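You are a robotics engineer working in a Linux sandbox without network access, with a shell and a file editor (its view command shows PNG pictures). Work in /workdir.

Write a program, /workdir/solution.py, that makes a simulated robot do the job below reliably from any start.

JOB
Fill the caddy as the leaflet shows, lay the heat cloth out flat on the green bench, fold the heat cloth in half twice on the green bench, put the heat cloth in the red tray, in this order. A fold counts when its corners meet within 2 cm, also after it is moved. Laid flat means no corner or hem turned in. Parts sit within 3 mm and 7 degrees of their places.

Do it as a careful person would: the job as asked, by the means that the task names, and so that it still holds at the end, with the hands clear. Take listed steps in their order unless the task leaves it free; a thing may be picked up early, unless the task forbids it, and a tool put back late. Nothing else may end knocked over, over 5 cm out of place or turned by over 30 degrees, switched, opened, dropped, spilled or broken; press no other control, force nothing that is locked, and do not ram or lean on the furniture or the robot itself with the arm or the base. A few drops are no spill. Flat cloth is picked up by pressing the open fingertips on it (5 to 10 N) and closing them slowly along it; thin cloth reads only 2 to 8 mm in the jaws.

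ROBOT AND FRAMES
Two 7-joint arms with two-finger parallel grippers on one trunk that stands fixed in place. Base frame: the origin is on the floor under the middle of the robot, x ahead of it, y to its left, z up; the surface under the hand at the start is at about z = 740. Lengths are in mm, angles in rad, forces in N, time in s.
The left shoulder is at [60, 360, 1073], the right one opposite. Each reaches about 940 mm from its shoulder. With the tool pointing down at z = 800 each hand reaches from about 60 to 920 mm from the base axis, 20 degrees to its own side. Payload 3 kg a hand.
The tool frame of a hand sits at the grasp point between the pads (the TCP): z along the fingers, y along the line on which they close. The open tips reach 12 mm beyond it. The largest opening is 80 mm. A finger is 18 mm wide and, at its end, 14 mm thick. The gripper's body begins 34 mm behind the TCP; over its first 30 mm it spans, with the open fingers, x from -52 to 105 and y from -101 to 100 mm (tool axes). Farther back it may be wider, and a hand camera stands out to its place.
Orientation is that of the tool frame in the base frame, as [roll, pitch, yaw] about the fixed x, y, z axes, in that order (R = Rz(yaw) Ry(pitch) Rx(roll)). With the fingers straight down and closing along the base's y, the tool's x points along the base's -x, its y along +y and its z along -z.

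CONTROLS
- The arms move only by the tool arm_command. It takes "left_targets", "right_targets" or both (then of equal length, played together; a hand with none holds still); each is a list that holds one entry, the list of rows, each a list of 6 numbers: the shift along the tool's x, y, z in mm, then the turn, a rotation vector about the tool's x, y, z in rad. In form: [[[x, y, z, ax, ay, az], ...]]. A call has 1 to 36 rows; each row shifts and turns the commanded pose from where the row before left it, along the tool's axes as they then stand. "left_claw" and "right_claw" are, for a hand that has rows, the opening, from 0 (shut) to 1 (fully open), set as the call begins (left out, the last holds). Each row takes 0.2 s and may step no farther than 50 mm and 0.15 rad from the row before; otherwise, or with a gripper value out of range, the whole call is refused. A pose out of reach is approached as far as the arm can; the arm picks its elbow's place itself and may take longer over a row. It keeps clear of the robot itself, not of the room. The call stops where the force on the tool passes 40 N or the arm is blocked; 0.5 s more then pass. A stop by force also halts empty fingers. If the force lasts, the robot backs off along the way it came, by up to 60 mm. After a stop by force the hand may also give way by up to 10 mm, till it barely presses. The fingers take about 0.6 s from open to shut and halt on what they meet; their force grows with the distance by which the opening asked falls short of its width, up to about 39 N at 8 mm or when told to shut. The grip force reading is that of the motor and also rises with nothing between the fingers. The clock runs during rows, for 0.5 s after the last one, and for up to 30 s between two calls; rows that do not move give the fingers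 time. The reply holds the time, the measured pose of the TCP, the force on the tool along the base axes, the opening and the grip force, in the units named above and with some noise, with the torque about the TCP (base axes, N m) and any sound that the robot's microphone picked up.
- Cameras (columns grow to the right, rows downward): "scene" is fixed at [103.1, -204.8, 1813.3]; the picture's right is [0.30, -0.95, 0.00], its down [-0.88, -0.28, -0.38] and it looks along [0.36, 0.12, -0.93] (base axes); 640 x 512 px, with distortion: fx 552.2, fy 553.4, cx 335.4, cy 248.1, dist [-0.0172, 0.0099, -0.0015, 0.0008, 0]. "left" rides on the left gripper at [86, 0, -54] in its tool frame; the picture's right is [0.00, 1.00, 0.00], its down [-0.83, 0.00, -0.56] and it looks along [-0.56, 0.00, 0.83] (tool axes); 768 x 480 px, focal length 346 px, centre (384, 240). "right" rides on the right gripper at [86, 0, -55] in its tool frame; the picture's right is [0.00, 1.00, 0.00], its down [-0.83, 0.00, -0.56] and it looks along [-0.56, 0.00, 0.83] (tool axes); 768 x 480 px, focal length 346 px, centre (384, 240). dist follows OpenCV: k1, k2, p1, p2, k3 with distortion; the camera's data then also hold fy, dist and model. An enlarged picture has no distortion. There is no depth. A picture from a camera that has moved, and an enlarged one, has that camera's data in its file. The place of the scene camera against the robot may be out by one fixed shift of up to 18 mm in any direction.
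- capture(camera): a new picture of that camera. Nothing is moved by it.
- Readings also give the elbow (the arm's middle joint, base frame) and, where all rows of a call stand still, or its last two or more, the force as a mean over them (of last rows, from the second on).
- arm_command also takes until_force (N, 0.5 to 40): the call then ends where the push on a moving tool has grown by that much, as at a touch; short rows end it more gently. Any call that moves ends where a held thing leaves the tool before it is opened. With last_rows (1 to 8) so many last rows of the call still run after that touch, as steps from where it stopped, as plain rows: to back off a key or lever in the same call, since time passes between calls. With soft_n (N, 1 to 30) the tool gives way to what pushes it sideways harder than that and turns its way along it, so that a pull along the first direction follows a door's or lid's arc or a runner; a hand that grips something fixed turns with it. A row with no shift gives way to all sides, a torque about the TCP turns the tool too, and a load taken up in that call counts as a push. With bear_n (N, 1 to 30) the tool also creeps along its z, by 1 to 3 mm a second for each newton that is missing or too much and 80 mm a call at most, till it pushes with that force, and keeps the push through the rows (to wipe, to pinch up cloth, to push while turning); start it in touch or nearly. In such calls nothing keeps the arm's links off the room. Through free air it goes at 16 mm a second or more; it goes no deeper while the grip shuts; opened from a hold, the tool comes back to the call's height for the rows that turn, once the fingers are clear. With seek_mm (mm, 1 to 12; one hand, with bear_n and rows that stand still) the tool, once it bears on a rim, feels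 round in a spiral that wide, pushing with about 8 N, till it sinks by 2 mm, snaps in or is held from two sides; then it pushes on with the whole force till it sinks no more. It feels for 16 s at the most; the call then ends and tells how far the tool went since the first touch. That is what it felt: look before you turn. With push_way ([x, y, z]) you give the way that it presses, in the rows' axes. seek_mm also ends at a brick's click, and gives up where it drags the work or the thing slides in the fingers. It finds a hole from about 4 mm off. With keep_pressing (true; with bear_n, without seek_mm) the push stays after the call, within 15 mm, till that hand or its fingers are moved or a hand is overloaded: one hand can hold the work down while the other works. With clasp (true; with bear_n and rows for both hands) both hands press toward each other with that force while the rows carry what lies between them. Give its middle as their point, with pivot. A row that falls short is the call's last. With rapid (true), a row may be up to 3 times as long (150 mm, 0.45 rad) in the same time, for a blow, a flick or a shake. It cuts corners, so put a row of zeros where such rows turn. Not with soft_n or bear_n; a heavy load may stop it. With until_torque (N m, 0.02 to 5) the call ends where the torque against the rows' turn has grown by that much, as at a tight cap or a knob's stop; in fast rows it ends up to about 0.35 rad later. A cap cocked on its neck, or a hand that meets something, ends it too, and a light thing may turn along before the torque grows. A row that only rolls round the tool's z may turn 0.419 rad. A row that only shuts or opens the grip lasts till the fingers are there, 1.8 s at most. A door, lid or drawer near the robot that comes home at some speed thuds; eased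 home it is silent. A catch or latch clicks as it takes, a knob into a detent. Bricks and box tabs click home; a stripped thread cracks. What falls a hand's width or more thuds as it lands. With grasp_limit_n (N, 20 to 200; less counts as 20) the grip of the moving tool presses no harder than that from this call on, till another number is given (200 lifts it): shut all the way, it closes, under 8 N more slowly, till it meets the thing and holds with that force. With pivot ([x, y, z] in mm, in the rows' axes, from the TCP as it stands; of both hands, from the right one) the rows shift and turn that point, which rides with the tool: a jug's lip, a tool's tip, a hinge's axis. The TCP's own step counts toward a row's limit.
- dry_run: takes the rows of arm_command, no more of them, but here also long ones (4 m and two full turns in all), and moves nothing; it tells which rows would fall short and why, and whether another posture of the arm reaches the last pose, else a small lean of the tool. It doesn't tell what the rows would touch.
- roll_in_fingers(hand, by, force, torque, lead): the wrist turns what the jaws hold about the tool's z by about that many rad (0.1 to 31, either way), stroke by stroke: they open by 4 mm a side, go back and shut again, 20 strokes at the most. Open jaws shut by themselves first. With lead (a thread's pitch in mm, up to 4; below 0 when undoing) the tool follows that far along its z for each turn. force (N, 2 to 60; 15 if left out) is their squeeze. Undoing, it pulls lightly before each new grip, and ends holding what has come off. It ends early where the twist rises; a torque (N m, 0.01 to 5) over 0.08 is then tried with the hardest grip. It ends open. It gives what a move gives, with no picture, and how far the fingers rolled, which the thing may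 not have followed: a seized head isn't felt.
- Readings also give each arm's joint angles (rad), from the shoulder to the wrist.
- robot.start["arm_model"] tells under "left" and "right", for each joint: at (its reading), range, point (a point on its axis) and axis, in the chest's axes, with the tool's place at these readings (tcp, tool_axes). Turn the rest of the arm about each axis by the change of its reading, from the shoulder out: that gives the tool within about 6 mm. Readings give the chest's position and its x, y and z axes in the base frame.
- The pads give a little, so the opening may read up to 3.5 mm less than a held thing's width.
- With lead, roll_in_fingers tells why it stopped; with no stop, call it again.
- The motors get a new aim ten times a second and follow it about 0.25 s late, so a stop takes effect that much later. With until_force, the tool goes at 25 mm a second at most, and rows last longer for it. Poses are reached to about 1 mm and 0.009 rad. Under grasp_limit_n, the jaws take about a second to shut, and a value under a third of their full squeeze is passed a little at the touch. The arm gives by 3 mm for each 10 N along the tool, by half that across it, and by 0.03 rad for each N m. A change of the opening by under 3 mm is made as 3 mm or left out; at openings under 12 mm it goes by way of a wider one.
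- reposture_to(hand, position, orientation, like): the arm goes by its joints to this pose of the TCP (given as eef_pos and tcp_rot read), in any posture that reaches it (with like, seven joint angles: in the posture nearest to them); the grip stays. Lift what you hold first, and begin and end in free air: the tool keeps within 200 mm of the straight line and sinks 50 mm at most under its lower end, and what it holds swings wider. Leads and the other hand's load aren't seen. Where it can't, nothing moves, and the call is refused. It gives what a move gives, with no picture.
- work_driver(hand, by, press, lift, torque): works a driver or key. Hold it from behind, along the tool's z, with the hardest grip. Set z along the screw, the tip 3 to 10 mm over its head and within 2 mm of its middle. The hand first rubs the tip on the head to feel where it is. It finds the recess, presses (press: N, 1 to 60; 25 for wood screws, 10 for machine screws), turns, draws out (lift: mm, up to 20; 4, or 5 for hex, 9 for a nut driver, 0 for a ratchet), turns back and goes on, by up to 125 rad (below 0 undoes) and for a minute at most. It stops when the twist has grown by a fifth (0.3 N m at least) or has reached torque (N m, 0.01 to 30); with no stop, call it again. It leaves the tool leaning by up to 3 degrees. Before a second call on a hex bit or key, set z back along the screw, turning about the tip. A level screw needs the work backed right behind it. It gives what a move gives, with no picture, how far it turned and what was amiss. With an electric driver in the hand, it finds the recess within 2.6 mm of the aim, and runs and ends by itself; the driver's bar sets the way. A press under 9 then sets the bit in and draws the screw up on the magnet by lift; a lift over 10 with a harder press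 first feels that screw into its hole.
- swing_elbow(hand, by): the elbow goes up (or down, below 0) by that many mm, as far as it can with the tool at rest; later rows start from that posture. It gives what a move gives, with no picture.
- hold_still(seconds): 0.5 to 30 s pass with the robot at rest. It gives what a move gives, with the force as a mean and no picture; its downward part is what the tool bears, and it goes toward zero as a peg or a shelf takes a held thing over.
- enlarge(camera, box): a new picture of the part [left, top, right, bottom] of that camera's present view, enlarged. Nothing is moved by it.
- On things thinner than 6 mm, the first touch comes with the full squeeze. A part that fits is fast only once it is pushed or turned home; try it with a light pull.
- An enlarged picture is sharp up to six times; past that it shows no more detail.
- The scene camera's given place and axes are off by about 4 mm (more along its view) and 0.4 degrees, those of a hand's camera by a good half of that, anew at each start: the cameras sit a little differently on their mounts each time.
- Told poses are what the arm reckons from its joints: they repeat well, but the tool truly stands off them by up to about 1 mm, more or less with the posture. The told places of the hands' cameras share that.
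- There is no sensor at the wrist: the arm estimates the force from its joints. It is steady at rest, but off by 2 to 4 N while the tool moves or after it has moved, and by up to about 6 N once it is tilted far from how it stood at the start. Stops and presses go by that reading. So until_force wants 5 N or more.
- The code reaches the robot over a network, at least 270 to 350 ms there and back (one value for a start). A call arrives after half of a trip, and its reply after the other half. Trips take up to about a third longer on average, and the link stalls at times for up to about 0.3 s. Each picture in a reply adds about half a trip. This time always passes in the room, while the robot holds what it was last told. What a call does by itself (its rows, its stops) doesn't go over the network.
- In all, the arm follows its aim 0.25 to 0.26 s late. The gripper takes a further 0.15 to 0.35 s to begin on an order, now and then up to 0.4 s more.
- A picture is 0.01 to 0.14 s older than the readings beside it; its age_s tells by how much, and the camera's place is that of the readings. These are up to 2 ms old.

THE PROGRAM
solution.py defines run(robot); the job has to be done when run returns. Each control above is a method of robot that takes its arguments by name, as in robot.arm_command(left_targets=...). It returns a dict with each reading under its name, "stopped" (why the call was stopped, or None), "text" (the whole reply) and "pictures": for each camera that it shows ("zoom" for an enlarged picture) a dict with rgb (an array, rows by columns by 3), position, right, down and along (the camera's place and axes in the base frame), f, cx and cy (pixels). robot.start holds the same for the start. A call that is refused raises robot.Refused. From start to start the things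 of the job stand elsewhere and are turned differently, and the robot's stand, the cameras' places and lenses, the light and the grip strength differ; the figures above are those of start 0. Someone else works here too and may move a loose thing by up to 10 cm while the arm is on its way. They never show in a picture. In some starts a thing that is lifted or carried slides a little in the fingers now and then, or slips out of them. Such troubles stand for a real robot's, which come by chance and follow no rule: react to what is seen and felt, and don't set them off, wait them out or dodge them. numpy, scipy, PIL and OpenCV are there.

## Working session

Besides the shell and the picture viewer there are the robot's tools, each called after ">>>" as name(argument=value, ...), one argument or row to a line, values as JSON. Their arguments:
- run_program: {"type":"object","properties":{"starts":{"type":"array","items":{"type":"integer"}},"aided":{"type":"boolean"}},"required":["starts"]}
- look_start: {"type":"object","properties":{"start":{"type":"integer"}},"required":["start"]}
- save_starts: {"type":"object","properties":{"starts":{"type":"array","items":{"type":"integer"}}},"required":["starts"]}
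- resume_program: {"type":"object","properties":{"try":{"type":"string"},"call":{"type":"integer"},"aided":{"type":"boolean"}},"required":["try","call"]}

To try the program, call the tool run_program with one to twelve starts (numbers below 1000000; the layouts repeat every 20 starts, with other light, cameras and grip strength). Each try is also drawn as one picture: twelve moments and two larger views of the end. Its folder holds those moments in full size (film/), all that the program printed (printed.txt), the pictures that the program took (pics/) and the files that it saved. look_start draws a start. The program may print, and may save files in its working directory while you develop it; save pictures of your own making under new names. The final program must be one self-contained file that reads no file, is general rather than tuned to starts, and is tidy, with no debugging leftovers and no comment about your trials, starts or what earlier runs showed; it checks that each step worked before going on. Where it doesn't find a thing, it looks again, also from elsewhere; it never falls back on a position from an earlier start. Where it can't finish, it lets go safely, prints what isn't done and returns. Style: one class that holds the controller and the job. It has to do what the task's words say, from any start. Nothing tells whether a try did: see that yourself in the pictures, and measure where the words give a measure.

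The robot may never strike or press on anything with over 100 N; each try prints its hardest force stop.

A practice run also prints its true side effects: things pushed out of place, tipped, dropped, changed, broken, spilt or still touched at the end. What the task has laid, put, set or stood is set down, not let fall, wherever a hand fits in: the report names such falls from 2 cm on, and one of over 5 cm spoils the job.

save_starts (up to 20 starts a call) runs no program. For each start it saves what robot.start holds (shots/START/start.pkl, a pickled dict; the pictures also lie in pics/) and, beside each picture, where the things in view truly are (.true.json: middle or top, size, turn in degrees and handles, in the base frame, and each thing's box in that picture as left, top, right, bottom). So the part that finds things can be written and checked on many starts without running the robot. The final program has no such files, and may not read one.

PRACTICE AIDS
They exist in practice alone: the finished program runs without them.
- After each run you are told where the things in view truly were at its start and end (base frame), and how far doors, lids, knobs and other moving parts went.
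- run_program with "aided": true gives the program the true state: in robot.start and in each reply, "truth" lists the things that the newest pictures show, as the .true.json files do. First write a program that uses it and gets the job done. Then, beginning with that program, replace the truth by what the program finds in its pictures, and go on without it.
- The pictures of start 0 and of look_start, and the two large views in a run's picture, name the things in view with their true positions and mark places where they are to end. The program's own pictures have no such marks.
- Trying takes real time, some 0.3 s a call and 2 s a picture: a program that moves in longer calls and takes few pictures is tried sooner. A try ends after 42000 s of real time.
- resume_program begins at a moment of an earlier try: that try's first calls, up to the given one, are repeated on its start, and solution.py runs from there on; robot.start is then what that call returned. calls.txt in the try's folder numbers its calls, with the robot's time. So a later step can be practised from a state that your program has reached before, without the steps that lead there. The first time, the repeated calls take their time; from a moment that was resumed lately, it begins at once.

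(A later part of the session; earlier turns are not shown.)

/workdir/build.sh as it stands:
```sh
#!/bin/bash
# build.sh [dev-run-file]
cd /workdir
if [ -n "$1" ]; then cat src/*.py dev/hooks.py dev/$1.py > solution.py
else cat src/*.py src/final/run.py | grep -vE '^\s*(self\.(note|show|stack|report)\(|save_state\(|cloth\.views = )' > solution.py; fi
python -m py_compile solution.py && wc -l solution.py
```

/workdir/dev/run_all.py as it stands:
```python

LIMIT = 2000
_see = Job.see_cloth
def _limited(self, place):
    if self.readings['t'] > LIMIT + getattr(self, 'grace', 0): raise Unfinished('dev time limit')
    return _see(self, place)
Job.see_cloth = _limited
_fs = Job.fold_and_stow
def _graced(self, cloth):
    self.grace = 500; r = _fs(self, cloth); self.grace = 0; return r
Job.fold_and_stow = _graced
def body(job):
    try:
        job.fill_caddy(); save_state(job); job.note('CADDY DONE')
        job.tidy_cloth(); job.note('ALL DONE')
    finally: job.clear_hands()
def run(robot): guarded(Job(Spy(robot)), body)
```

```bash
cd /workdir && cat src/70_fold.py
```

```text
    # ------------------------------------------------------------ folding the cloth

    def halve(self, cloth):
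        """Make the first fold: lift the cloth by its middle line and lay the hanging halves down together.

        The line is the one after which the second fold draws the lowest layer along the bias.
        Gives the pose at which it was laid, which points at the crease. None if it failed.
        """
        hands, bias = list(SHOULDERS), self.square[2] + self.bias
        upper, lengthwise = upper_side(cloth, bias), bias - drawing_twist(self.bench)
        middles = find_middles(cloth)[0]
        plan = self.approach(halving_plans(middles, upper, lengthwise, self.free_room, self.obstacles(), self.quarterings))
        self.show(cloth, plan, 'HALVE')
        if plan is None:
            self.relay(cloth, hem_choices(cloth, find_holds(cloth)))
            return None
        self.note('halve to', plan.place, self.mark('inner', plan.place[2] - plan.turn))
        if len(self.pinch(plan.poses, dict.fromkeys(hands, 4))) < 2:
            self.undo_pinch(plan.poses, 45)
            self.rise(hands)
            self.move(plan.back)
            return None
        if not self.lead_in_legs(plan.paths, ((1, 15, 0), (2, 25, 4), (2, 35, 0), (2, 18, 0))):
            self.put_cloth_down()
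            return None
        self.grip(hands, 30, rows=2)
        self.move({hand: path[7] for hand, path in plan.paths.items()}, step=5)
        self.grip(hands, 0, rows=2)
        self.move({hand: path[8:] for hand, path in plan.paths.items()}, step=3)
        self.note('ironed', self.truth(), [self.width(h) for h in hands])
        self.release(hands, 14)
        return plan.place

    def loosen(self, hand):
        """Ease the grip on a ridge of cloth till it is light."""
        for _ in range(3):
            for opening in (12, 4.4):
                self.grip([hand], opening, rows=3)
                self.readings = self.robot.hold_still(seconds=1.5)
            self.note('soft', self.width(hand), self.readings[hand + '_finger_force'])
            if self.readings[hand + '_finger_force'] < 14:
                break

    def quarterings(self, middle, inward):
        """Ways to make the second fold, from the middle of the first crease and the way in from there."""
        tracks = drawing_tracks(self.bench, self.tray_home, self.room_at)
        return islice(quartering_plans(middle, inward, drawing_twist(self.bench), tracks, self.obstacles()), 60)

    def quarter(self, cloth, crease):
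        """Make the second fold, with one hand at the first crease, where a pinch takes both layers.

        The grip is light, so that the layers can settle on each other.
        Gives the pose at which it ends, beside the tray's own place and pointing at it. None if it failed.
        """
        hands, (middle, inward) = ['right'], side_toward(cloth, crease)
        plan = self.approach(self.quarterings(middle, inward))
        self.show(cloth, plan, 'QUARTER')
        if plan is None:
            return None
        self.note('quarter to', plan.place, plan.poses['right'], plan.lay[0], self.mark('lower', plan.poses['right'][3] - plan.lay[-1][3] + plan.place[2], plan))
        for nearer, force in ((0, 7), (4, 9), (7, 7)):
            poses = {'right': plan.poses['right'] - np.r_[inward * nearer, 0, 0, 0, 0]}
            if self.pinch(poses, {'right': 10}, force) and 2.8 < self.width('right') < 6.5:
                break
            self.undo_pinch(poses, 42)
        else:
            self.rise(hands)
            return None
        self.loosen('right')
        legs = (2, 16, 0), (1, 25, 6), (len(plan.lay) - 13, 12, 2), (12, 15, 0), (5, 4, 3)
        if not self.lead_in_legs(plan.paths, legs):
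            self.put_cloth_down()
            return None
        self.stack(0)
        self.release(hands, 18)
        self.note('quartered', self.truth())
        return plan.place

    def in_tray(self, points):
        return np.abs(turned(points - self.tray[:2], -self.tray[2])).max() < 118

    def see_corner(self, corner, hand):
        """How ragged a loose corner of the folded cloth is, from straight above."""
        view = self.look_from(corner.place, 1230, 34, LOOKING[hand], at(corner.place, BENCH), 105, hand)
        for thing in self.things():
            hide(view, thing)
        self.note('ragged', self.nv, corner.place.round(), round(bearing(corner.way)), raggedness(view, corner, 4 * self.in_tray(corner.place)), corner.height)
        return raggedness(view, corner, 4 * self.in_tray(corner.place))

    def see_folded(self, place, layers, most, stroke=True):
        """The cloth that lies at a pose in so many layers, or None if a loose corner is more ragged than the most.

        Loose corners that stand up are first stroked down.
        """
        cloth = self.see_cloth(place[:2])
        self.report(cloth, 2 * CLOTH / layers, place[2])
        if not is_oblong(cloth, 2 * CLOTH / layers):
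            return None
        corners = loose_corners(cloth, place[2])
        curls = [corner for corner in corners if stroke and corner.height > 12]
        for curl in curls:
            flaw = Record(place=curl.place - curl.way * 8, way=curl.way, lack=12)
            self.rub(cloth, stroking(flaw) + (0, 0, layers - 1), curl.way)
        if curls:
            return self.see_folded(place, layers, most, False)
        return cloth if all(self.see_corner(corner, self.viewer(place[:2])) < most for corner in corners) else None

    def stow(self, cloth, angle, again):
        """Take the folded cloth by the fin at its closed corner, and draw it over the rim into the tray.

        First the tray is brought back, as far as it leaves room for the fingers.
        Gives the pose at which the cloth should then lie, which points at the closed corner.
        """
        corners, twist = fit_quadrangle(cloth.outline), drawing_twist(self.bench)
        corner, outward = corners[(corners @ heading(angle)).argmax()], -side_toward(cloth, angle + twist)[1]
        angle = bearing(outward) - twist
        foot = corner - heading(angle - twist) * 19 - outward * 14
        self.note('fin', foot, 'corner', corner, 'angle', angle)
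        self.slide_tray(np.clip(self.tray_home[1] + 136 - min(corner[1], foot[1] + 46 * outward[1]), 0, 52))
        plan = self.approach(stowing_plans(foot, outward, angle, self.tray, again))
        self.show(cloth, plan, 'STOW')
        if plan is None:
            return np.append(cloth.centre, angle)
        pose, path = plan.poses['right'], plan.paths['right']
        if all(self.move({'right': pose + (0, 0, rise, 0, 0, 0)}, step=step) for rise, step in ((25, 20), (4, 5))):
            for opening, out, rise in ((36, 5, 4), (36, 5, 0), (24, 0, 0), (13, -5, 0)):
                self.move({'right': pose + np.r_[outward * out, rise, 0, 0, 0]}, step=3, opening=opening, rest=1)
            self.move({'right': plan.grip}, step=3, rest=1)
            self.shut(['right'])
            self.note('fin held', self.width('right'), self.truth())
        if self.has_cloth('right') and self.width('right') > 2.8:
            if self.move({'right': path[:-1]}, step=16) and self.has_cloth('right'):
                self.move({'right': path[-1]}, step=6, rest=1)
        self.note('drawn', self.width('right'), self.truth(), path[-1])
        end = self.pose('right')
        angle += end[3] - plan.grip[3]
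        self.release(['right'], 18)
        return np.append(end[:2] - heading(angle) * 95, angle)

    def slide_tray(self, aside):
        """Push the tray with the open fingers, till it stands so far to the right of its own place.

        They push its left wall, or, for a short way back, its right one from outside, leaning away from the hand rail.
        """
        for _ in range(3):
            shift = turned(self.tray_home[:2] - (0, aside) - self.tray[:2], -self.tray[2])[1]
            if abs(shift) < 9:
                return
            way, wall = np.sign(shift), -113 if shift > 0 and self.tray[1] > self.tray_home[1] - 65 else 113
            start, end, clear = (tool_pose(placed((0, wall - 11 * way + y), self.tray), BENCH + 26, self.tray[2] + 90,
                                           18 * (wall < 0)) for y in (-14 * way, shift, shift - 8 * way))
            for hand in SHOULDERS:
                self.park(hand)
            self.reach('right', raised(start, 830), 930, 70)
            if self.move({'right': start}, step=5, until_force=10):
                self.move({'right': [end, clear]}, step=8)
            self.rise(['right'])
            self.see_tray()
            self.note('tray', self.tray, self.tray_home, aside)

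    def make_room(self):
        """Slide the tray aside for a while, and choose where to spread the cloth."""
        self.slide_tray(90)
        self.square = work_square(self.free_room, self.obstacles())
        self.note('square', self.square, self.tray)

    def fold_and_stow(self, cloth):
        """Fold the flat cloth twice and put it in the tray. False as soon as a step has gone wrong."""
        place = self.halve(cloth)
        if place is None:
            return False
        cloth = self.see_folded(place, 2, 26, stroke=False)
        end = cloth and self.quarter(cloth, place[2])
        if end is not None:
            place = end
            for moves in range(4):
                cloth = self.see_folded(place, 4, 24, stroke=not moves)
                if cloth is None:
                    break
                if self.in_tray(cloth.outline):
                    return True
                if moves < 3:
                    place = self.stow(cloth, place[2], moves > 0)
        self.unfold(place)
        return False

    def tidy_cloth(self):
        """Spread the cloth, fold it twice and put it in the tray. After a mishap, spread it anew."""
        self.see_tray()
        for hand in SHOULDERS:
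            self.align_camera(hand)
        self.see_tray()
        self.tray_home = self.tray
        self.make_room()
        while not self.fold_and_stow(self.spread_cloth()):
            print('A fold did not come out true. Spreading the cloth anew.')

    def clear_hands(self):
        """Set down whatever is still held, bring the tray back to its place, and take the hands away."""
        if self.square is not None:
            self.put_cloth_down()
            self.slide_tray(0)
        elif self.held and self.holds(self.held):
            self.set_down(self.held, self.pose('left')[4])
        for hand in SHOULDERS:
            self.park(hand)
```

```bash
cd /workdir && sed -i 's/^LIMIT = .*/LIMIT = 1000/' dev/run_all.py && ./build.sh && cp solution.py /tmp/clean.py && ./build.sh run_all && cat dev/hooks.py && cat src/final/run.py
```

```text
2443 solution.py
2599 solution.py


# ---- dev hooks (not in the final file)
import os, pickle, time, traceback
np.set_printoptions(precision=2, suppress=True, linewidth=200)
def _note(self, *a):
    with open('log.txt', 'a') as f: f.write(f"[{self.readings['t']:.0f}] " + ' '.join(str(np.round(x, 2) if isinstance(x, (float, np.floating)) else x) for x in a).replace('array', '').replace('np.float64', '') + '\n')
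Job.note = _note
def _trace(name, show=lambda s, r, a: ''):
    f = getattr(Job, name)
    def g(self, *a, **k):
        r = f(self, *a, **k); t = show(self, r, a)
        if t is not None: self.note(name, t)
        return r
    setattr(Job, name, g)
def _odd(s, r, a):
    extra = [l for l in s.readings['text'].split('\n') if not l.startswith(('t:', 'left_', 'right_', 'stops so far', 'chest', 'left joints', 'right joints'))]
    if r is False and 'as much as was asked' not in str(extra): return (extra, [(h, s.pose(h).round(), np.atleast_2d(a[0][h])[-1].round()) for h in a[0]])
_trace('move', _odd)
_trace('can_follow', lambda s, r, a: None if r else 'no')
_trace('reset_posture')
_look = Job.look
def _keep(self, hand, *a, **k):
    v = _look(self, hand, *a, **k); self.nv = getattr(self, 'nv', 0) + 1
    os.makedirs('views', exist_ok=True)
    pickle.dump(dict(png=cv2.imencode('.png', v.rgb.astype(np.uint8))[1], hand=hand, told=v.told, focal=v.focal, centre=v.centre, cast=v.cast, err=self.cameras[hand].error,
                     pose=self.pose(hand), poses={h: self.pose(h) for h in SHOULDERS}, width=self.width(hand), t=self.readings['t'], truth=getattr(self.robot, 'last_truth', None),
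                     known={k: getattr(self, k, None) for k in ('caddy', 'leaflet', 'bench', 'tray')}), open(f'views/{self.nv:03d}.pkl', 'wb'))
    return v
Job.look = _keep
class Spy:
    def __init__(s, robot): s.r = robot; s.last_truth = None; s.Refused = robot.Refused; s.start = robot.start
    def __getattr__(s, n):
        f = getattr(s.r, n)
        def g(**k):
            r = f(**k)
            if n in ('capture', 'enlarge') and r.get('truth') is not None: s.last_truth = r['truth']
            if 'left_eef_pos' in r and n not in ('capture', 'enlarge'):
                ex = [l[:200] for l in r['text'].split('\n') if l and not l.startswith(('t:', 'left_', 'right_', 'stops so far', 'chest', 'left joints', 'right joints'))]
                a = {q: (len(v[0]) if 'targets' in q else round(v * 80, 1) if 'claw' in q else v) for q, v in k.items()}
                with open('trace.txt', 'a') as o: o.write(f"{r['t']:.1f} {n[:5]} {a} " + ' | '.join(f"{np.round(r[h + '_eef_pos'], 1).tolist()} w{r[h + '_gripper_width']} g{r[h + '_finger_force']} F{np.round(r[h + '_wrist_force']).astype(int).tolist()} q{np.round(r[h + '_joint angles'], 1).tolist()} e{np.round(r[h + '_elbow']).astype(int).tolist()}" for h in ('left', 'right')) + f' {ex}\n')
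            return r
        return g
def ortho(cloth):
    pts = at(cloth.cells, BENCH + np.where(cloth.mask, cv2.GaussianBlur(cloth.heights, (0, 0), 2), 1.5))
    v = cloth.views[-1]; im = sample(v, v.rgb, pts); free = sample(v, v.free, pts) > 0.99
    for v in cloth.views[:-1]:
        im[~free] = sample(v, v.rgb, pts)[~free]; free |= sample(v, v.free, pts) > 0.99
    im = im * 170 / np.percentile(im[cloth.mask].max(-1), 80)
    return np.ascontiguousarray(np.clip(im, 0, 255).astype(np.uint8)[::-1, ::-1])
def _show(self, cloth, plan, tag=''):
    os.makedirs('steps', exist_ok=True); self.ns = getattr(self, 'ns', 0) + 1
    im = ortho(cloth); n = im.shape[0]
    px = lambda p: tuple(int(round(n - 1 - a)) for a in ((np.asarray(p)[:2] - cloth.cells[0, 0]) / 1.25)[::-1])
    truth = [t for t in (getattr(self.robot, 'last_truth', None) or []) if 'own_corners' in t]
    pickle.dump(dict(cloth={k: v for k, v in vars(cloth).items() if k not in ('views', 'cells')}, origin=cloth.cells[0, 0], shape=cloth.cells.shape, im=cv2.imencode('.jpg', im, [1, 95])[1], truth=truth and truth[0],
                     plan=plan, view=self.nv, t=self.readings['t'], known={k: getattr(self, k, None) for k in ('caddy', 'leaflet', 'bench', 'tray', 'square')}), open(f'steps/{self.ns:02d}.pkl', 'wb'))
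    for t in truth:
        for i, c in enumerate(t['own_corners']): cv2.circle(im, px(c), 3, (0, 255, 255), -1); cv2.putText(im, str(i), px(np.array(c[:2]) + (4, -4)), 0, 0.6, (0, 255, 255), 2)
    for hand, p in (plan.pinches.items() if plan else []):
        d = across(heading(p.along)) * p.opening / 2
        cv2.line(im, px(p.place - d), px(p.place + d), (255, 0, 255) if hand == 'left' else (255, 255, 0), 2)
    if hasattr(plan, 'track'):
        cv2.arrowedLine(im, px(plan.track[0]), px(plan.track[-1]), (255, 0, 255) if plan.hand == 'left' else (255, 255, 0), 2)
        for h, p in plan.pinches.items(): cv2.circle(im, px(p.place), 6, (255, 0, 255) if h == 'left' else (255, 255, 0), 1)
    cv2.putText(im, f"{self.ns} t{self.readings['t']:.0f} {cloth.share:.2f} {tag}", (4, 20), 0, 0.7, (255, 255, 255), 2)
    cv2.imwrite(f'steps/{self.ns:02d}.png', im[..., ::-1])
    self.note('STEP', self.ns, truth and np.round(truth[0]['own_corners']).tolist(), plan and {h: (p.round(), round(plan.pinches[h].opening)) for h, p in plan.poses.items()})
Job.show = _show
def save_state(job): pickle.dump({k: v for k, v in vars(job).items() if k not in ('robot', 'readings')}, open('state.pkl', 'wb'))
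def restore(robot, src):
    job = Job(Spy(robot)); n = os.getcwd().split('start')[-1]
    vars(job).update(pickle.load(open(f'/workdir/runs/{src}_start{n}/state.pkl', 'rb'))); job.nv = job.ns = 0; job.parking['right'][1] = max(job.tray[1] - 60, -480)
    return job
def guarded(job, f):
    try: f(job)
    except Unfinished as e: job.note('UNFINISHED', e)
    except Exception: job.note(traceback.format_exc()); print('CRASH')
    job.note('end')
def corners_now(job):
    job.robot.capture(camera='left')
    t = [t for t in job.robot.last_truth if 'own_corners' in t]
    return np.array(t[0]['own_corners']) if t else None
_trace('grip', lambda s, r, a: (s.readings['stopped'], [(h, s.pose(h)[:3], s.force(h), s.width(h)) for h in a[0]]) if s.readings['stopped'] else None)
def _truth(self):
    t = [t for t in (self.robot.capture(camera='scene').get('truth') or []) if 'own_corners' in t] if self.robot.start.get('truth') else []
    if not t: return None
    c = np.array(t[0]['own_corners']); d = sorted(round(float(norm(a - b))) for a, b in combinations(c, 2))
    if d[-1] < 120 or d[1] < 60: return (c - c[0] * (1, 1, 0) - (0, 0, 741)).astype(int).tolist() if d[-1] < 120 else '', d[-1:] if d[-1] < 120 else d[:2]
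    return c.astype(int).tolist(), d
Job.truth = _truth
def _c4(self):
    t = [t for t in (self.robot.capture(camera='scene').get('truth') or []) if 'own_corners' in t] if self.robot.start.get('truth') else []
    return np.array(t[0]['own_corners']) if t else None
def _mark(self, name, direction, plan=None):
    X = _c4(self); self.qplan = plan; self.draws = 0
    if X is not None: setattr(self, name, set(np.argsort(X[:, :2] @ heading(direction))[2:].tolist())); return getattr(self, name)
Job.mark = _mark
def _stack(self, aside):
    plan = self.qplan; X = _c4(self); self.draws = getattr(self, 'draws', 0) + 1
    if X is None: return
    I, B, A = self.inner, self.lower, {0, 1, 2, 3}
    try: order = [list(s)[0] for s in ((A - I) & B, I & B, I - B, A - I - B)]
    except IndexError: order = [0, 1, 2, 3]
    h, = plan.poses; X = X[order]; self.D = max(norm(a - b) for a, b in combinations(X, 2)); z = X[:, 2] - 741; X = X - X[1]
    a, tw = plan.place[2], plan.twist; self.D2 = max(norm((a - b)[:2]) for a, b in combinations(X, 2))
    self.note('stack', aside, round(tw), (-X[:, :2] @ heading(a + tw)).round().astype(int), (-X[:, :2] @ heading(a - tw)).round().astype(int), z.astype(int), round(self.D), round(self.D2), self.width(h))
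Job.stack = _stack
def _elbow(s, r, a):
    low = [(h, np.round(s.readings[h + '_elbow']), s.pose(h).round()) for h in a[0] if s.readings.get(h + '_elbow', [0, 0, 1e4])[2] < 1150]
    if low and s.readings['t'] > getattr(s, 'te', 0): s.te = s.readings['t'] + 30; return 'ELBOW', low
_trace('move', _elbow)
def _report(self, cloth, length, crease):
    corners, tips, _ = find_corners(cloth); sides = np.sort(side_lengths(corners))
    self.note('FOLDED', length, is_oblong(cloth, length), sides.round(), [c.height for c in loose_corners(cloth, crease)], self.truth()); self.show(cloth, None, f'{sides.round()}')
Job.report = _report
_spread = Job.spread_cloth
def _attempt(self):
    self.note('ATTEMPT', 0); c = _spread(self); save_state(self); return c
Job.spread_cloth = _attempt

    def work(self):
        """Do the steps of the job in their order. If one fails, say what is left undone."""
        steps = {'fill the caddy': self.fill_caddy, 'lay out, fold and put away the cloth': self.tidy_cloth}
        try:
            for name, step in list(steps.items()):
                step()
                del steps[name]
        except (Unfinished, self.robot.Refused) as trouble:
            print(f'Not done: {"; ".join(steps)} ({trouble}).')
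        finally:
            try:
                self.clear_hands()
            except (Unfinished, self.robot.Refused) as trouble:
                print(f'Not done: clear the hands ({trouble}).')


def run(robot):
    Job(robot).work()
```

```bash
cd /workdir && cat src/60_cloth.py
```

```text
    # ------------------------------------------------------------ handling the cloth

    def free_room(self, cells):
        """How far places are from the things on the bench and from its edge."""
        return np.minimum(self.room_at(cells), -gap(self.bench, cells))

    def spot_cloth(self):
        """The rough place of the cloth, from wide views."""
        cells = grid((150, -700), (1000, 700), 5)
        views = [self.look_from(place, 1230) for place in ((520, 150), (520, -80))]
        for view, thing in product(views, self.things()):
            hide(view, thing)
        mask = largest(heap(views, cells, self.bench))
        return cells[mask].mean(0) if mask.any() else self.tray[:2]

    def see_tray(self):
        """Measure the tray's place again, with the right camera; at first also that end of the bench."""
        views = [self.look_from(self.tray[:2] + shift, 1230, hand='right') for shift in ((30, 250), (30, 0))]
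        if self.tray_home is None:
            self.cameras['right'].cast = views[0].cast = views[1].cast = colour_cast(views)
            self.bench = box((0, 0, 0), (self.bench[:, 0].min(), find_bench(views)[:, 1].min()), self.bench.max(0))
        self.tray = find_tray(views, self.bench)

    def align_camera(self, hand):
        """Correct the place of a hand's camera, by looking down at the bench both ways round."""
        place = (SHOULDERS[hand][:2] + (420, 0)) * (1, 0.45)
        yaw = bearing(place - SHOULDERS[hand][:2])
        views = [self.look_from(place, 1230, 34, yaw + turn, hand=hand) for turn in (90, -90)]
        shift = mounting_shift(views, grid(place - 300, place + 300, 1.5))
        self.note('aligned', hand, shift)
        self.cameras[hand].error[:2] += shift

    def viewer(self, place):
        """The hand whose camera looks best at a place."""
        return 'left' if norm(place - self.tray[:2]) > 170 else 'right'

    def see_cloth(self, place):
        """The cloth from three places above it. Follows it if it is not where it was expected."""
        for _ in range(4):
            hand = self.viewer(place)
            yaw = LOOKING[hand]
            views = [self.look_from(place + turned(offset, yaw), 1230, pitch, yaw, at(place, BENCH), 255, hand)
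                     for *offset, pitch in ((150, -115, 46), (150, 115, 46), (20, 0, 34))]
            for view, thing in product(views, self.things()):
                hide(view, thing)
            cells = grid(place - 260, place + 260, 1.25)
            cloth = find_cloth(views, cells, gap(self.bench, cells) < -3)
            self.note('cloth', cloth and (cloth.centre, cloth.share))
            if cloth is None:
                place = self.spot_cloth()
                continue
            cloth.views = views
            middle = (cloth.outline.min(0) + cloth.outline.max(0)) / 2
            if norm(middle - place) < 20 or norm(cloth.outline - place).max() < 250:
                break
            place = middle
        if cloth is None:
            raise Unfinished('the cloth was not found')
        return cloth

    def has_cloth(self, hand):
        return 0.9 < self.width(hand) < 13

    def approach(self, plans):
        """Bring the open hands over the pinches of the first plan that the arms can follow.

        Gives that plan, with the hands' way back.
        """
        for hand in SHOULDERS:
            self.park(hand)
        for plan in plans:
            paths = {hand: self.way(hand, self.pose(hand), raised(pose, 880), 960) for hand, pose in plan.poses.items()}
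            rows, onward = self.steps(paths, 40), getattr(plan, 'paths', plan.poses)
            if hands_apart(rows) and self.can_follow(
                    {hand: np.vstack([paths[hand], pose, onward[hand]]) for hand, pose in plan.poses.items()}):
                plan.back = dict(zip(paths, self.steps(paths, 48)[::-1].swapaxes(0, 1)))
                if self.move(paths, opening={hand: pinch.opening for hand, pinch in plan.pinches.items()}, rest=1) and all(
                        map(self.unwind, paths)):
                    return plan
                for hand in SHOULDERS:
                    self.park(hand)
        return None

    def touch(self, poses, heights, step=15):
        """Lower hands over the cloth's heights to their poses on the bench, the last bit slowly."""
        def above(rises):
            return {hand: [pose + (0, 0, rise, 0, 0, 0) for rise in rises(hand)] for hand, pose in poses.items()}

        if not self.move(above(lambda hand: [8 + heights[hand]]), step=step):
            return False
        self.move(above(lambda hand: [4, 2.8, 1.8, 0.8, 0, -0.6, -1.2]), step=4, until_force=25)
        return True

    def pinch(self, poses, heights, force=7):
        """Raise a ridge of cloth between the pressed fingertips, ease off and shut them on it.

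        Gives the hands that then hold it.
        """
        if not self.touch(poses, heights):
            return []
        self.grip(poses, None, rows=3, bear_n=force)
        pressed = {hand: self.pose(hand) for hand in poses}
        self.grip(poses, np.clip(0.42 * min(map(self.width, poses)), 14, 20), rows=2, bear_n=force)
        rise = 2.0 if self.readings['stopped'] else 2 + 0.3 * force  # a stop takes the give out of the arms
        self.move({hand: pose + (0, 0, rise, 0, 0, 0) for hand, pose in pressed.items()}, step=4, rest=2)
        self.shut(poses)
        return [hand for hand in poses if self.has_cloth(hand)]

    def shut(self, hands):
        """Shut the fingers. Those that halt with little force get a new start."""
        for last in (False, False, True):
            self.grip(hands, 0, rows=2)
            self.note('pinch', [(h, self.pose(h)[2].round(1), self.width(h), self.readings[h + '_finger_force']) for h in hands])
            hands = [hand for hand in hands if self.readings[hand + '_finger_force'] < 9]
            if last or not hands:
                break
            self.grip(hands, 13, rows=2)

    def undo_pinch(self, poses, opening):
        """Open the fingers and lift them a little. A ridge that they held is drawn flat again."""
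        holding = {hand: pose for hand, pose in poses.items() if self.has_cloth(hand)}
        if holding:
            self.grip(holding, 13, rows=2)
            self.move({hand: self.pose(hand) + (0, 0, 1, 0, 0, 0) for hand in holding}, rest=1)  # a hand that gave way returns
            if self.touch(holding, dict.fromkeys(holding, -4), 2):
                self.grip(holding, None, rows=3, bear_n=7)
                self.grip(holding, opening, rows=2, bear_n=7)
        self.move({hand: self.pose(hand) + (0, 0, 20, 0, 0, 0) for hand in poses}, step=6)
        self.grip(poses, opening, rows=3)

    def release(self, hands, opening=36):
        """Let go of the cloth and rise from it slowly."""
        self.released = [self.pose(hand)[:2] for hand in hands]
        self.grip(hands, opening, rows=2)
        self.rise(hands)

    def rise(self, hands):
        self.move({hand: [self.pose(hand) + (0, 0, 15, 0, 0, 0)] for hand in hands}, step=5)
        self.move({hand: [raised(self.pose(hand), 900)] for hand in hands}, step=22)

    def lift_cloth(self, paths):
        """Lift the cloth along the paths, slowly at first. False if it was lost or the way was barred."""
        return (self.move({hand: path[0] for hand, path in paths.items()}, step=22)
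                and self.move({hand: path[1:] for hand, path in paths.items()}, rest=1)
                and all(map(self.has_cloth, paths)))

    def lead(self, paths, step, rest=0):
        """Lead the held cloth along paths. False if it was lost or the way was barred.

        A light grip may be reported as lost while the cloth is still between the fingers; then the move goes on.
        """
        for stops in range(12):
            rows = self.steps(paths, step)
            if not all(map(self.has_cloth, paths)):
                break
            if self.move(paths, step=step, rest=rest):
                return True
            if 'left the tool' not in self.readings['text'] and (stops > 1 or 'out of reach' not in self.readings['text']):
                break
            reached = norm(rows - list(map(self.pose, paths))).sum(1).argmin()
            paths = dict(zip(paths, rows[min(reached + 1, len(rows) - 1):].swapaxes(0, 1)))
        return False

    def lead_in_legs(self, paths, legs):
        """Lead the held cloth along paths, in legs of (poses, step, rest). False if it was lost or the way was barred."""
        ends = np.cumsum([leg[0] for leg in legs])
        return all(self.lead({hand: path[end - count:end] for hand, path in paths.items()}, step, rest)
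                   for end, (count, step, rest) in zip(ends, legs))

    def lay_with_both(self, hem_side, flip, bundled):
        """Stretch the cloth that hangs from both hands and lay it on the work square, turned over if asked.

        The pinched hem is on its far side (1) or its near one (-1).
        """
        def swing(place, height, span):
            return swinging_paths(self.poses(), [(*place, height, turn, span)])

        def has_room(place):  # a wall stands behind the bench
            return self.room_at(place + hem).min() > 5 and (place + 0.8 * hem)[:, 0].max() < self.bench[:, 0].max() - 105

        middle, turn = self.square[:2], self.square[2]
        loose = self.move(swing(middle, HANG, 400 if bundled else CLOTH - 2 * INSET + 8), step=2.5, until_force=6)
        taut = station_of(self.poses())[4] - (0 if loose else 12)
        self.note('taut', taut, [(self.width(h), self.force(h)) for h in SHOULDERS])
        if not all(map(self.has_cloth, SHOULDERS)):
            return
        hem = across(heading(turn)) * np.linspace(-CLOTH / 2, CLOTH / 2, 11)[:, None]
        way, spans = -hem_side if flip else hem_side, np.arange(taut, min(taut, 290) - 1, -50)
        for side, reach, aside, span, most in product((way, -way), range(124, 0, -12), (0, -20), spans, (430, 380)):
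            ahead = heading(turn) * side
            end = placed((reach * side, aside), self.square)
            run = next((run for run in range(most, 330, -10) if has_room(end - ahead * run)), 330)
            start = swing(end - ahead * run, HANG - 15, span)
            paths = {hand: laying_path(hand, pose[:2], pose[3], -ahead * run, 1066, self.obstacles(), pose[4] * (span < 260))
                     for hand, pose in facing((*end, 900, turn, span)).items()}
            if all(path is not None for path in paths.values()) and self.can_follow(
                    {hand: np.vstack([start[hand], path]) for hand, path in paths.items()}):
                self.note('lay', side, reach, run, aside, span, side != hem_side)
                self.bias *= side * hem_side
                if self.lead(start, 30):
                    self.lay(paths, side == hem_side)
                return

    def lay(self, paths, hem_ahead):
        """Let the hanging cloth come to rest at the start of the paths, lay it down along them, and let go.

        A pinched hem that is ahead would fall under the cloth. So it is drawn out and pressed flat.
        """
        if self.lead_in_legs(paths, ((1, 30, 3), (2, 20, 0), (3, 48, 0), (1, 10, 0))) and hem_ahead:
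            self.note('laid', [self.width(h) for h in paths])
            ends = {hand: path[-1] - (0, 0, 5, 0, 0, 0) for hand, path in paths.items()}
            self.undo_pinch(ends, 54)
            self.grip(ends, 0, rows=2)
            if not any(map(self.has_cloth, paths)):
                self.move({hand: smoothing_path(end, unit((end - paths[hand][-2])[:2])) for hand, end in ends.items()},
                          step=4, until_force=25)
        if all(self.pose(hand)[2] < BENCH + 60 for hand in paths):
            self.release(paths, 36 * any(map(self.has_cloth, paths)))

    def lay_with_one(self, hand):
        """Lift the cloth by one point and lay it across the work square. If that fails, let it sink there."""
        self.park(OTHER[hand])
        self.lift_cloth(lifting_paths({hand: self.pose(hand)}, self.square))
        middle, angles = self.square[:2], self.square[2] + np.array([45, -45, 20, -20, 0]) * (1 if hand == 'left' else -1)
        paths = (laying_path(hand, middle + heading(angle) * reach, angle, -(reach + 270) * heading(angle), 1210, self.obstacles())
                 for reach in range(220, 0, -30) for angle in angles)
        for path in islice((path for path in paths if path is not None and self.can_follow({hand: path})), 1):
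            self.note('one', path[-1], path[0])
            self.lay({hand: path}, False)
        if self.has_cloth(hand):
            self.note('SINK')
            self.travel(hand, air_pose(hand, middle, BENCH + 50, self.pose(hand)[3]), 1000)
            self.release([hand])

    def put_cloth_down(self):
        """If the cloth is still held, lay it out with one hand."""
        holding = list(filter(self.has_cloth, SHOULDERS))
        if holding:
            self.grip(holding, 0, rows=2)
            self.grip([OTHER[holding[-1]]], 50, rows=2)
            self.lay_with_one(holding[-1])

    def rub(self, cloth, spots, way):
        """Lead shut fingertips along a track over the cloth."""
        plan = self.approach(rubbing_plans(cloth, spots, way, self.obstacles()))
        if plan is None:
            return
        self.show(cloth, plan, 'rub')
        if self.touch(plan.poses, dict.fromkeys(plan.poses, 4)):
            self.move({plan.hand: plan.track}, step=4, until_force=25)
            self.note('rubstop', self.readings['stopped'])
        self.rise(plan.poses)
        self.move(plan.back)
        self.note('rubbed', self.truth())

    def relay(self, cloth, choices, flip=False):
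        """Take the cloth by the pinches of one of the choices and lay it out, turned over if asked.

        Gives the pinches by which it was held, or None if it was left as it lay, since one missed.
        """
        choices = [(worth - 0.4 * sum(norm(pinch.place - spot) < 45 for pinch in pinches for spot in self.avoided), pinches)
                   for worth, pinches in choices]
        plan = self.approach(spreading_plans(choices, self.square, self.obstacles()))
        if plan is None:
            raise Unfinished('the cloth is out of reach')
        self.show(cloth, plan, ('FLIP ' if flip else '') + ' '.join(f'{p.kind[:2]}{p.worth:.1f}' for h, p in sorted(plan.pinches.items())))
        self.note('kinds', {hand: pinch.kind for hand, pinch in plan.pinches.items()})
        hands = self.pinch(plan.poses, {hand: 0.6 * height_near(cloth, pose[:2], 25) for hand, pose in plan.poses.items()})
        if len(hands) < len(plan.poses) and not (hands and len(self.avoided) > 3):
            self.avoided += [pinch.place for hand, pinch in plan.pinches.items() if hand not in hands]
            self.undo_pinch(plan.poses, 36)
            self.rise(plan.poses)
            self.move(plan.back)
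            return None
        if len(hands) == 2 and self.lift_cloth(plan.paths):
            *middle, _, angle, _ = station_of(plan.poses)
            self.bias = self.bias + self.square[2] - angle if cloth.share > 0.48 else 45.0
            self.lay_with_both(1 if (middle - cloth.centre) @ heading(angle) > 0 else -1, flip, self.released and cloth.share < 0.7)
        self.put_cloth_down()
        self.avoided = [self.pose(hand)[:2] for hand in hands if plan.pinches[hand].kind == 'hem']
        return plan.pinches

    def unfold(self, place):
        """Open a fold that went wrong and lies at a pose, by the top layer at the corners farthest from the creases."""
        self.make_room()
        for deep in (1, 2, 1, 2):
            cloth = self.see_cloth(place[:2])
            holds = find_holds(cloth, deep)
            depths = np.array([hold.place @ heading(place[2]) + 15 * (hold.angle > 125) for hold in holds])
            self.avoided = []
            with suppress(Unfinished):
                if self.relay(cloth, hem_choices(cloth, list(compress(holds, depths < depths.min() + 50)))):
                    return

    def spread_cloth(self):
        """Lay the cloth out and rub it smooth till it lies flat.

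        It is held by ever better holds, and at last by two corners. Where that opens nothing, two layers may
        have been held, and the next holds are deep. A steep tent is pressed open. What is turned in underneath is
        left to trail once more; if it stays, the cloth is laid the other side up, where it can be stroked open.
        """
        def tries(flaw):
            return [old for old in rubbed if norm(flaw.place - old.place) < 30 and flaw.way @ old.way > 0.3
                    and max(flaw.lack, flaw.height) > 0.7 * max(old.lack, old.height)]

        def chances(flaw):
            if not flipped and (flat and flaw.lack < 7 and flaw.height < 14 if flaw.tent else flaw.height < 9):
                return 0
            return 1 + (flaw.height > 13) if flat or flaw.lack < 5 else 3 if flaw.height > 11 else 2

        place, rubbed, hung, share, flip, flipped = self.spot_cloth(), [], 0, 0, False, False
        while self.readings['t'] < PATIENCE:
            cloth = self.see_cloth(place)
            place, flaws = cloth.centre, find_flaws(cloth)
            self.note('flaws', is_flat(cloth), [(f.place.round(), round(f.lack), round(f.height), round(f.thickness), 'T' * bool(f.tent), len(tries(f))) for f in flaws])
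            worst = max(flaws, key=lambda flaw: flaw.lack, default=None)
            lack = worst.lack if worst else 0
            nearly = cloth.share > 0.8 and lack < 75
            flat = is_flat(cloth) and lack < 13 and all(flaw.height < 25 for flaw in flaws)
            due = [flaw for flaw in flaws if len(tries(flaw)) < chances(flaw)]
            if nearly and due and len(rubbed) < 12 and (hung or flat):
                flaw = min(due, key=lambda flaw: len(tries(flaw)))
                flaw.stroked = not tries(flaw)[-1].stroked if tries(flaw) and flipped else flip or not flaw.tent
                self.rub(cloth, stroking(flaw) if flaw.stroked else pressing(flaw), flaw.way)
                rubbed.append(flaw)
            elif flat:
                self.show(cloth, None, 'FLAT')
                return cloth
            else:
                pressed_in = bool(worst and tries(worst) and (lack < 30 or worst.height < 12))
                flip = nearly and hung + pressed_in > 1
                bundled = cloth.share < 0.45 and self.released
                deep = abs(cloth.share - share) < 0.04 and share < 0.7 and not bundled
                holds = find_holds(cloth, deep)
                for hold in holds:
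                    hold.worth *= 0.75 if nearly and lack > 9 and (hold.place - worst.place) @ worst.way > -60 else 1
                    hold.vain = cloth.share < 0.7 and any(norm(hold.place - spot) < 55 for spot in self.released)
                pinches = self.relay(cloth, bundle_choices(cloth, holds, self.released) if bundled else hem_choices(cloth, holds), flip)
                if pinches:
                    corners = [pinch.place for pinch in pinches.values() if pinch.kind == 'corner']
                    wide = len(corners) == 2 and norm(corners[0] - corners[1]) > 245 and cloth.share > 0.45
                    place, rubbed, hung = self.square[:2], [], 1 if flip else hung + (wide and not deep or nearly)
                    share, flipped = 0 if deep else cloth.share, flipped or flip
        raise Unfinished('the cloth would not lie flat and fold true')
```

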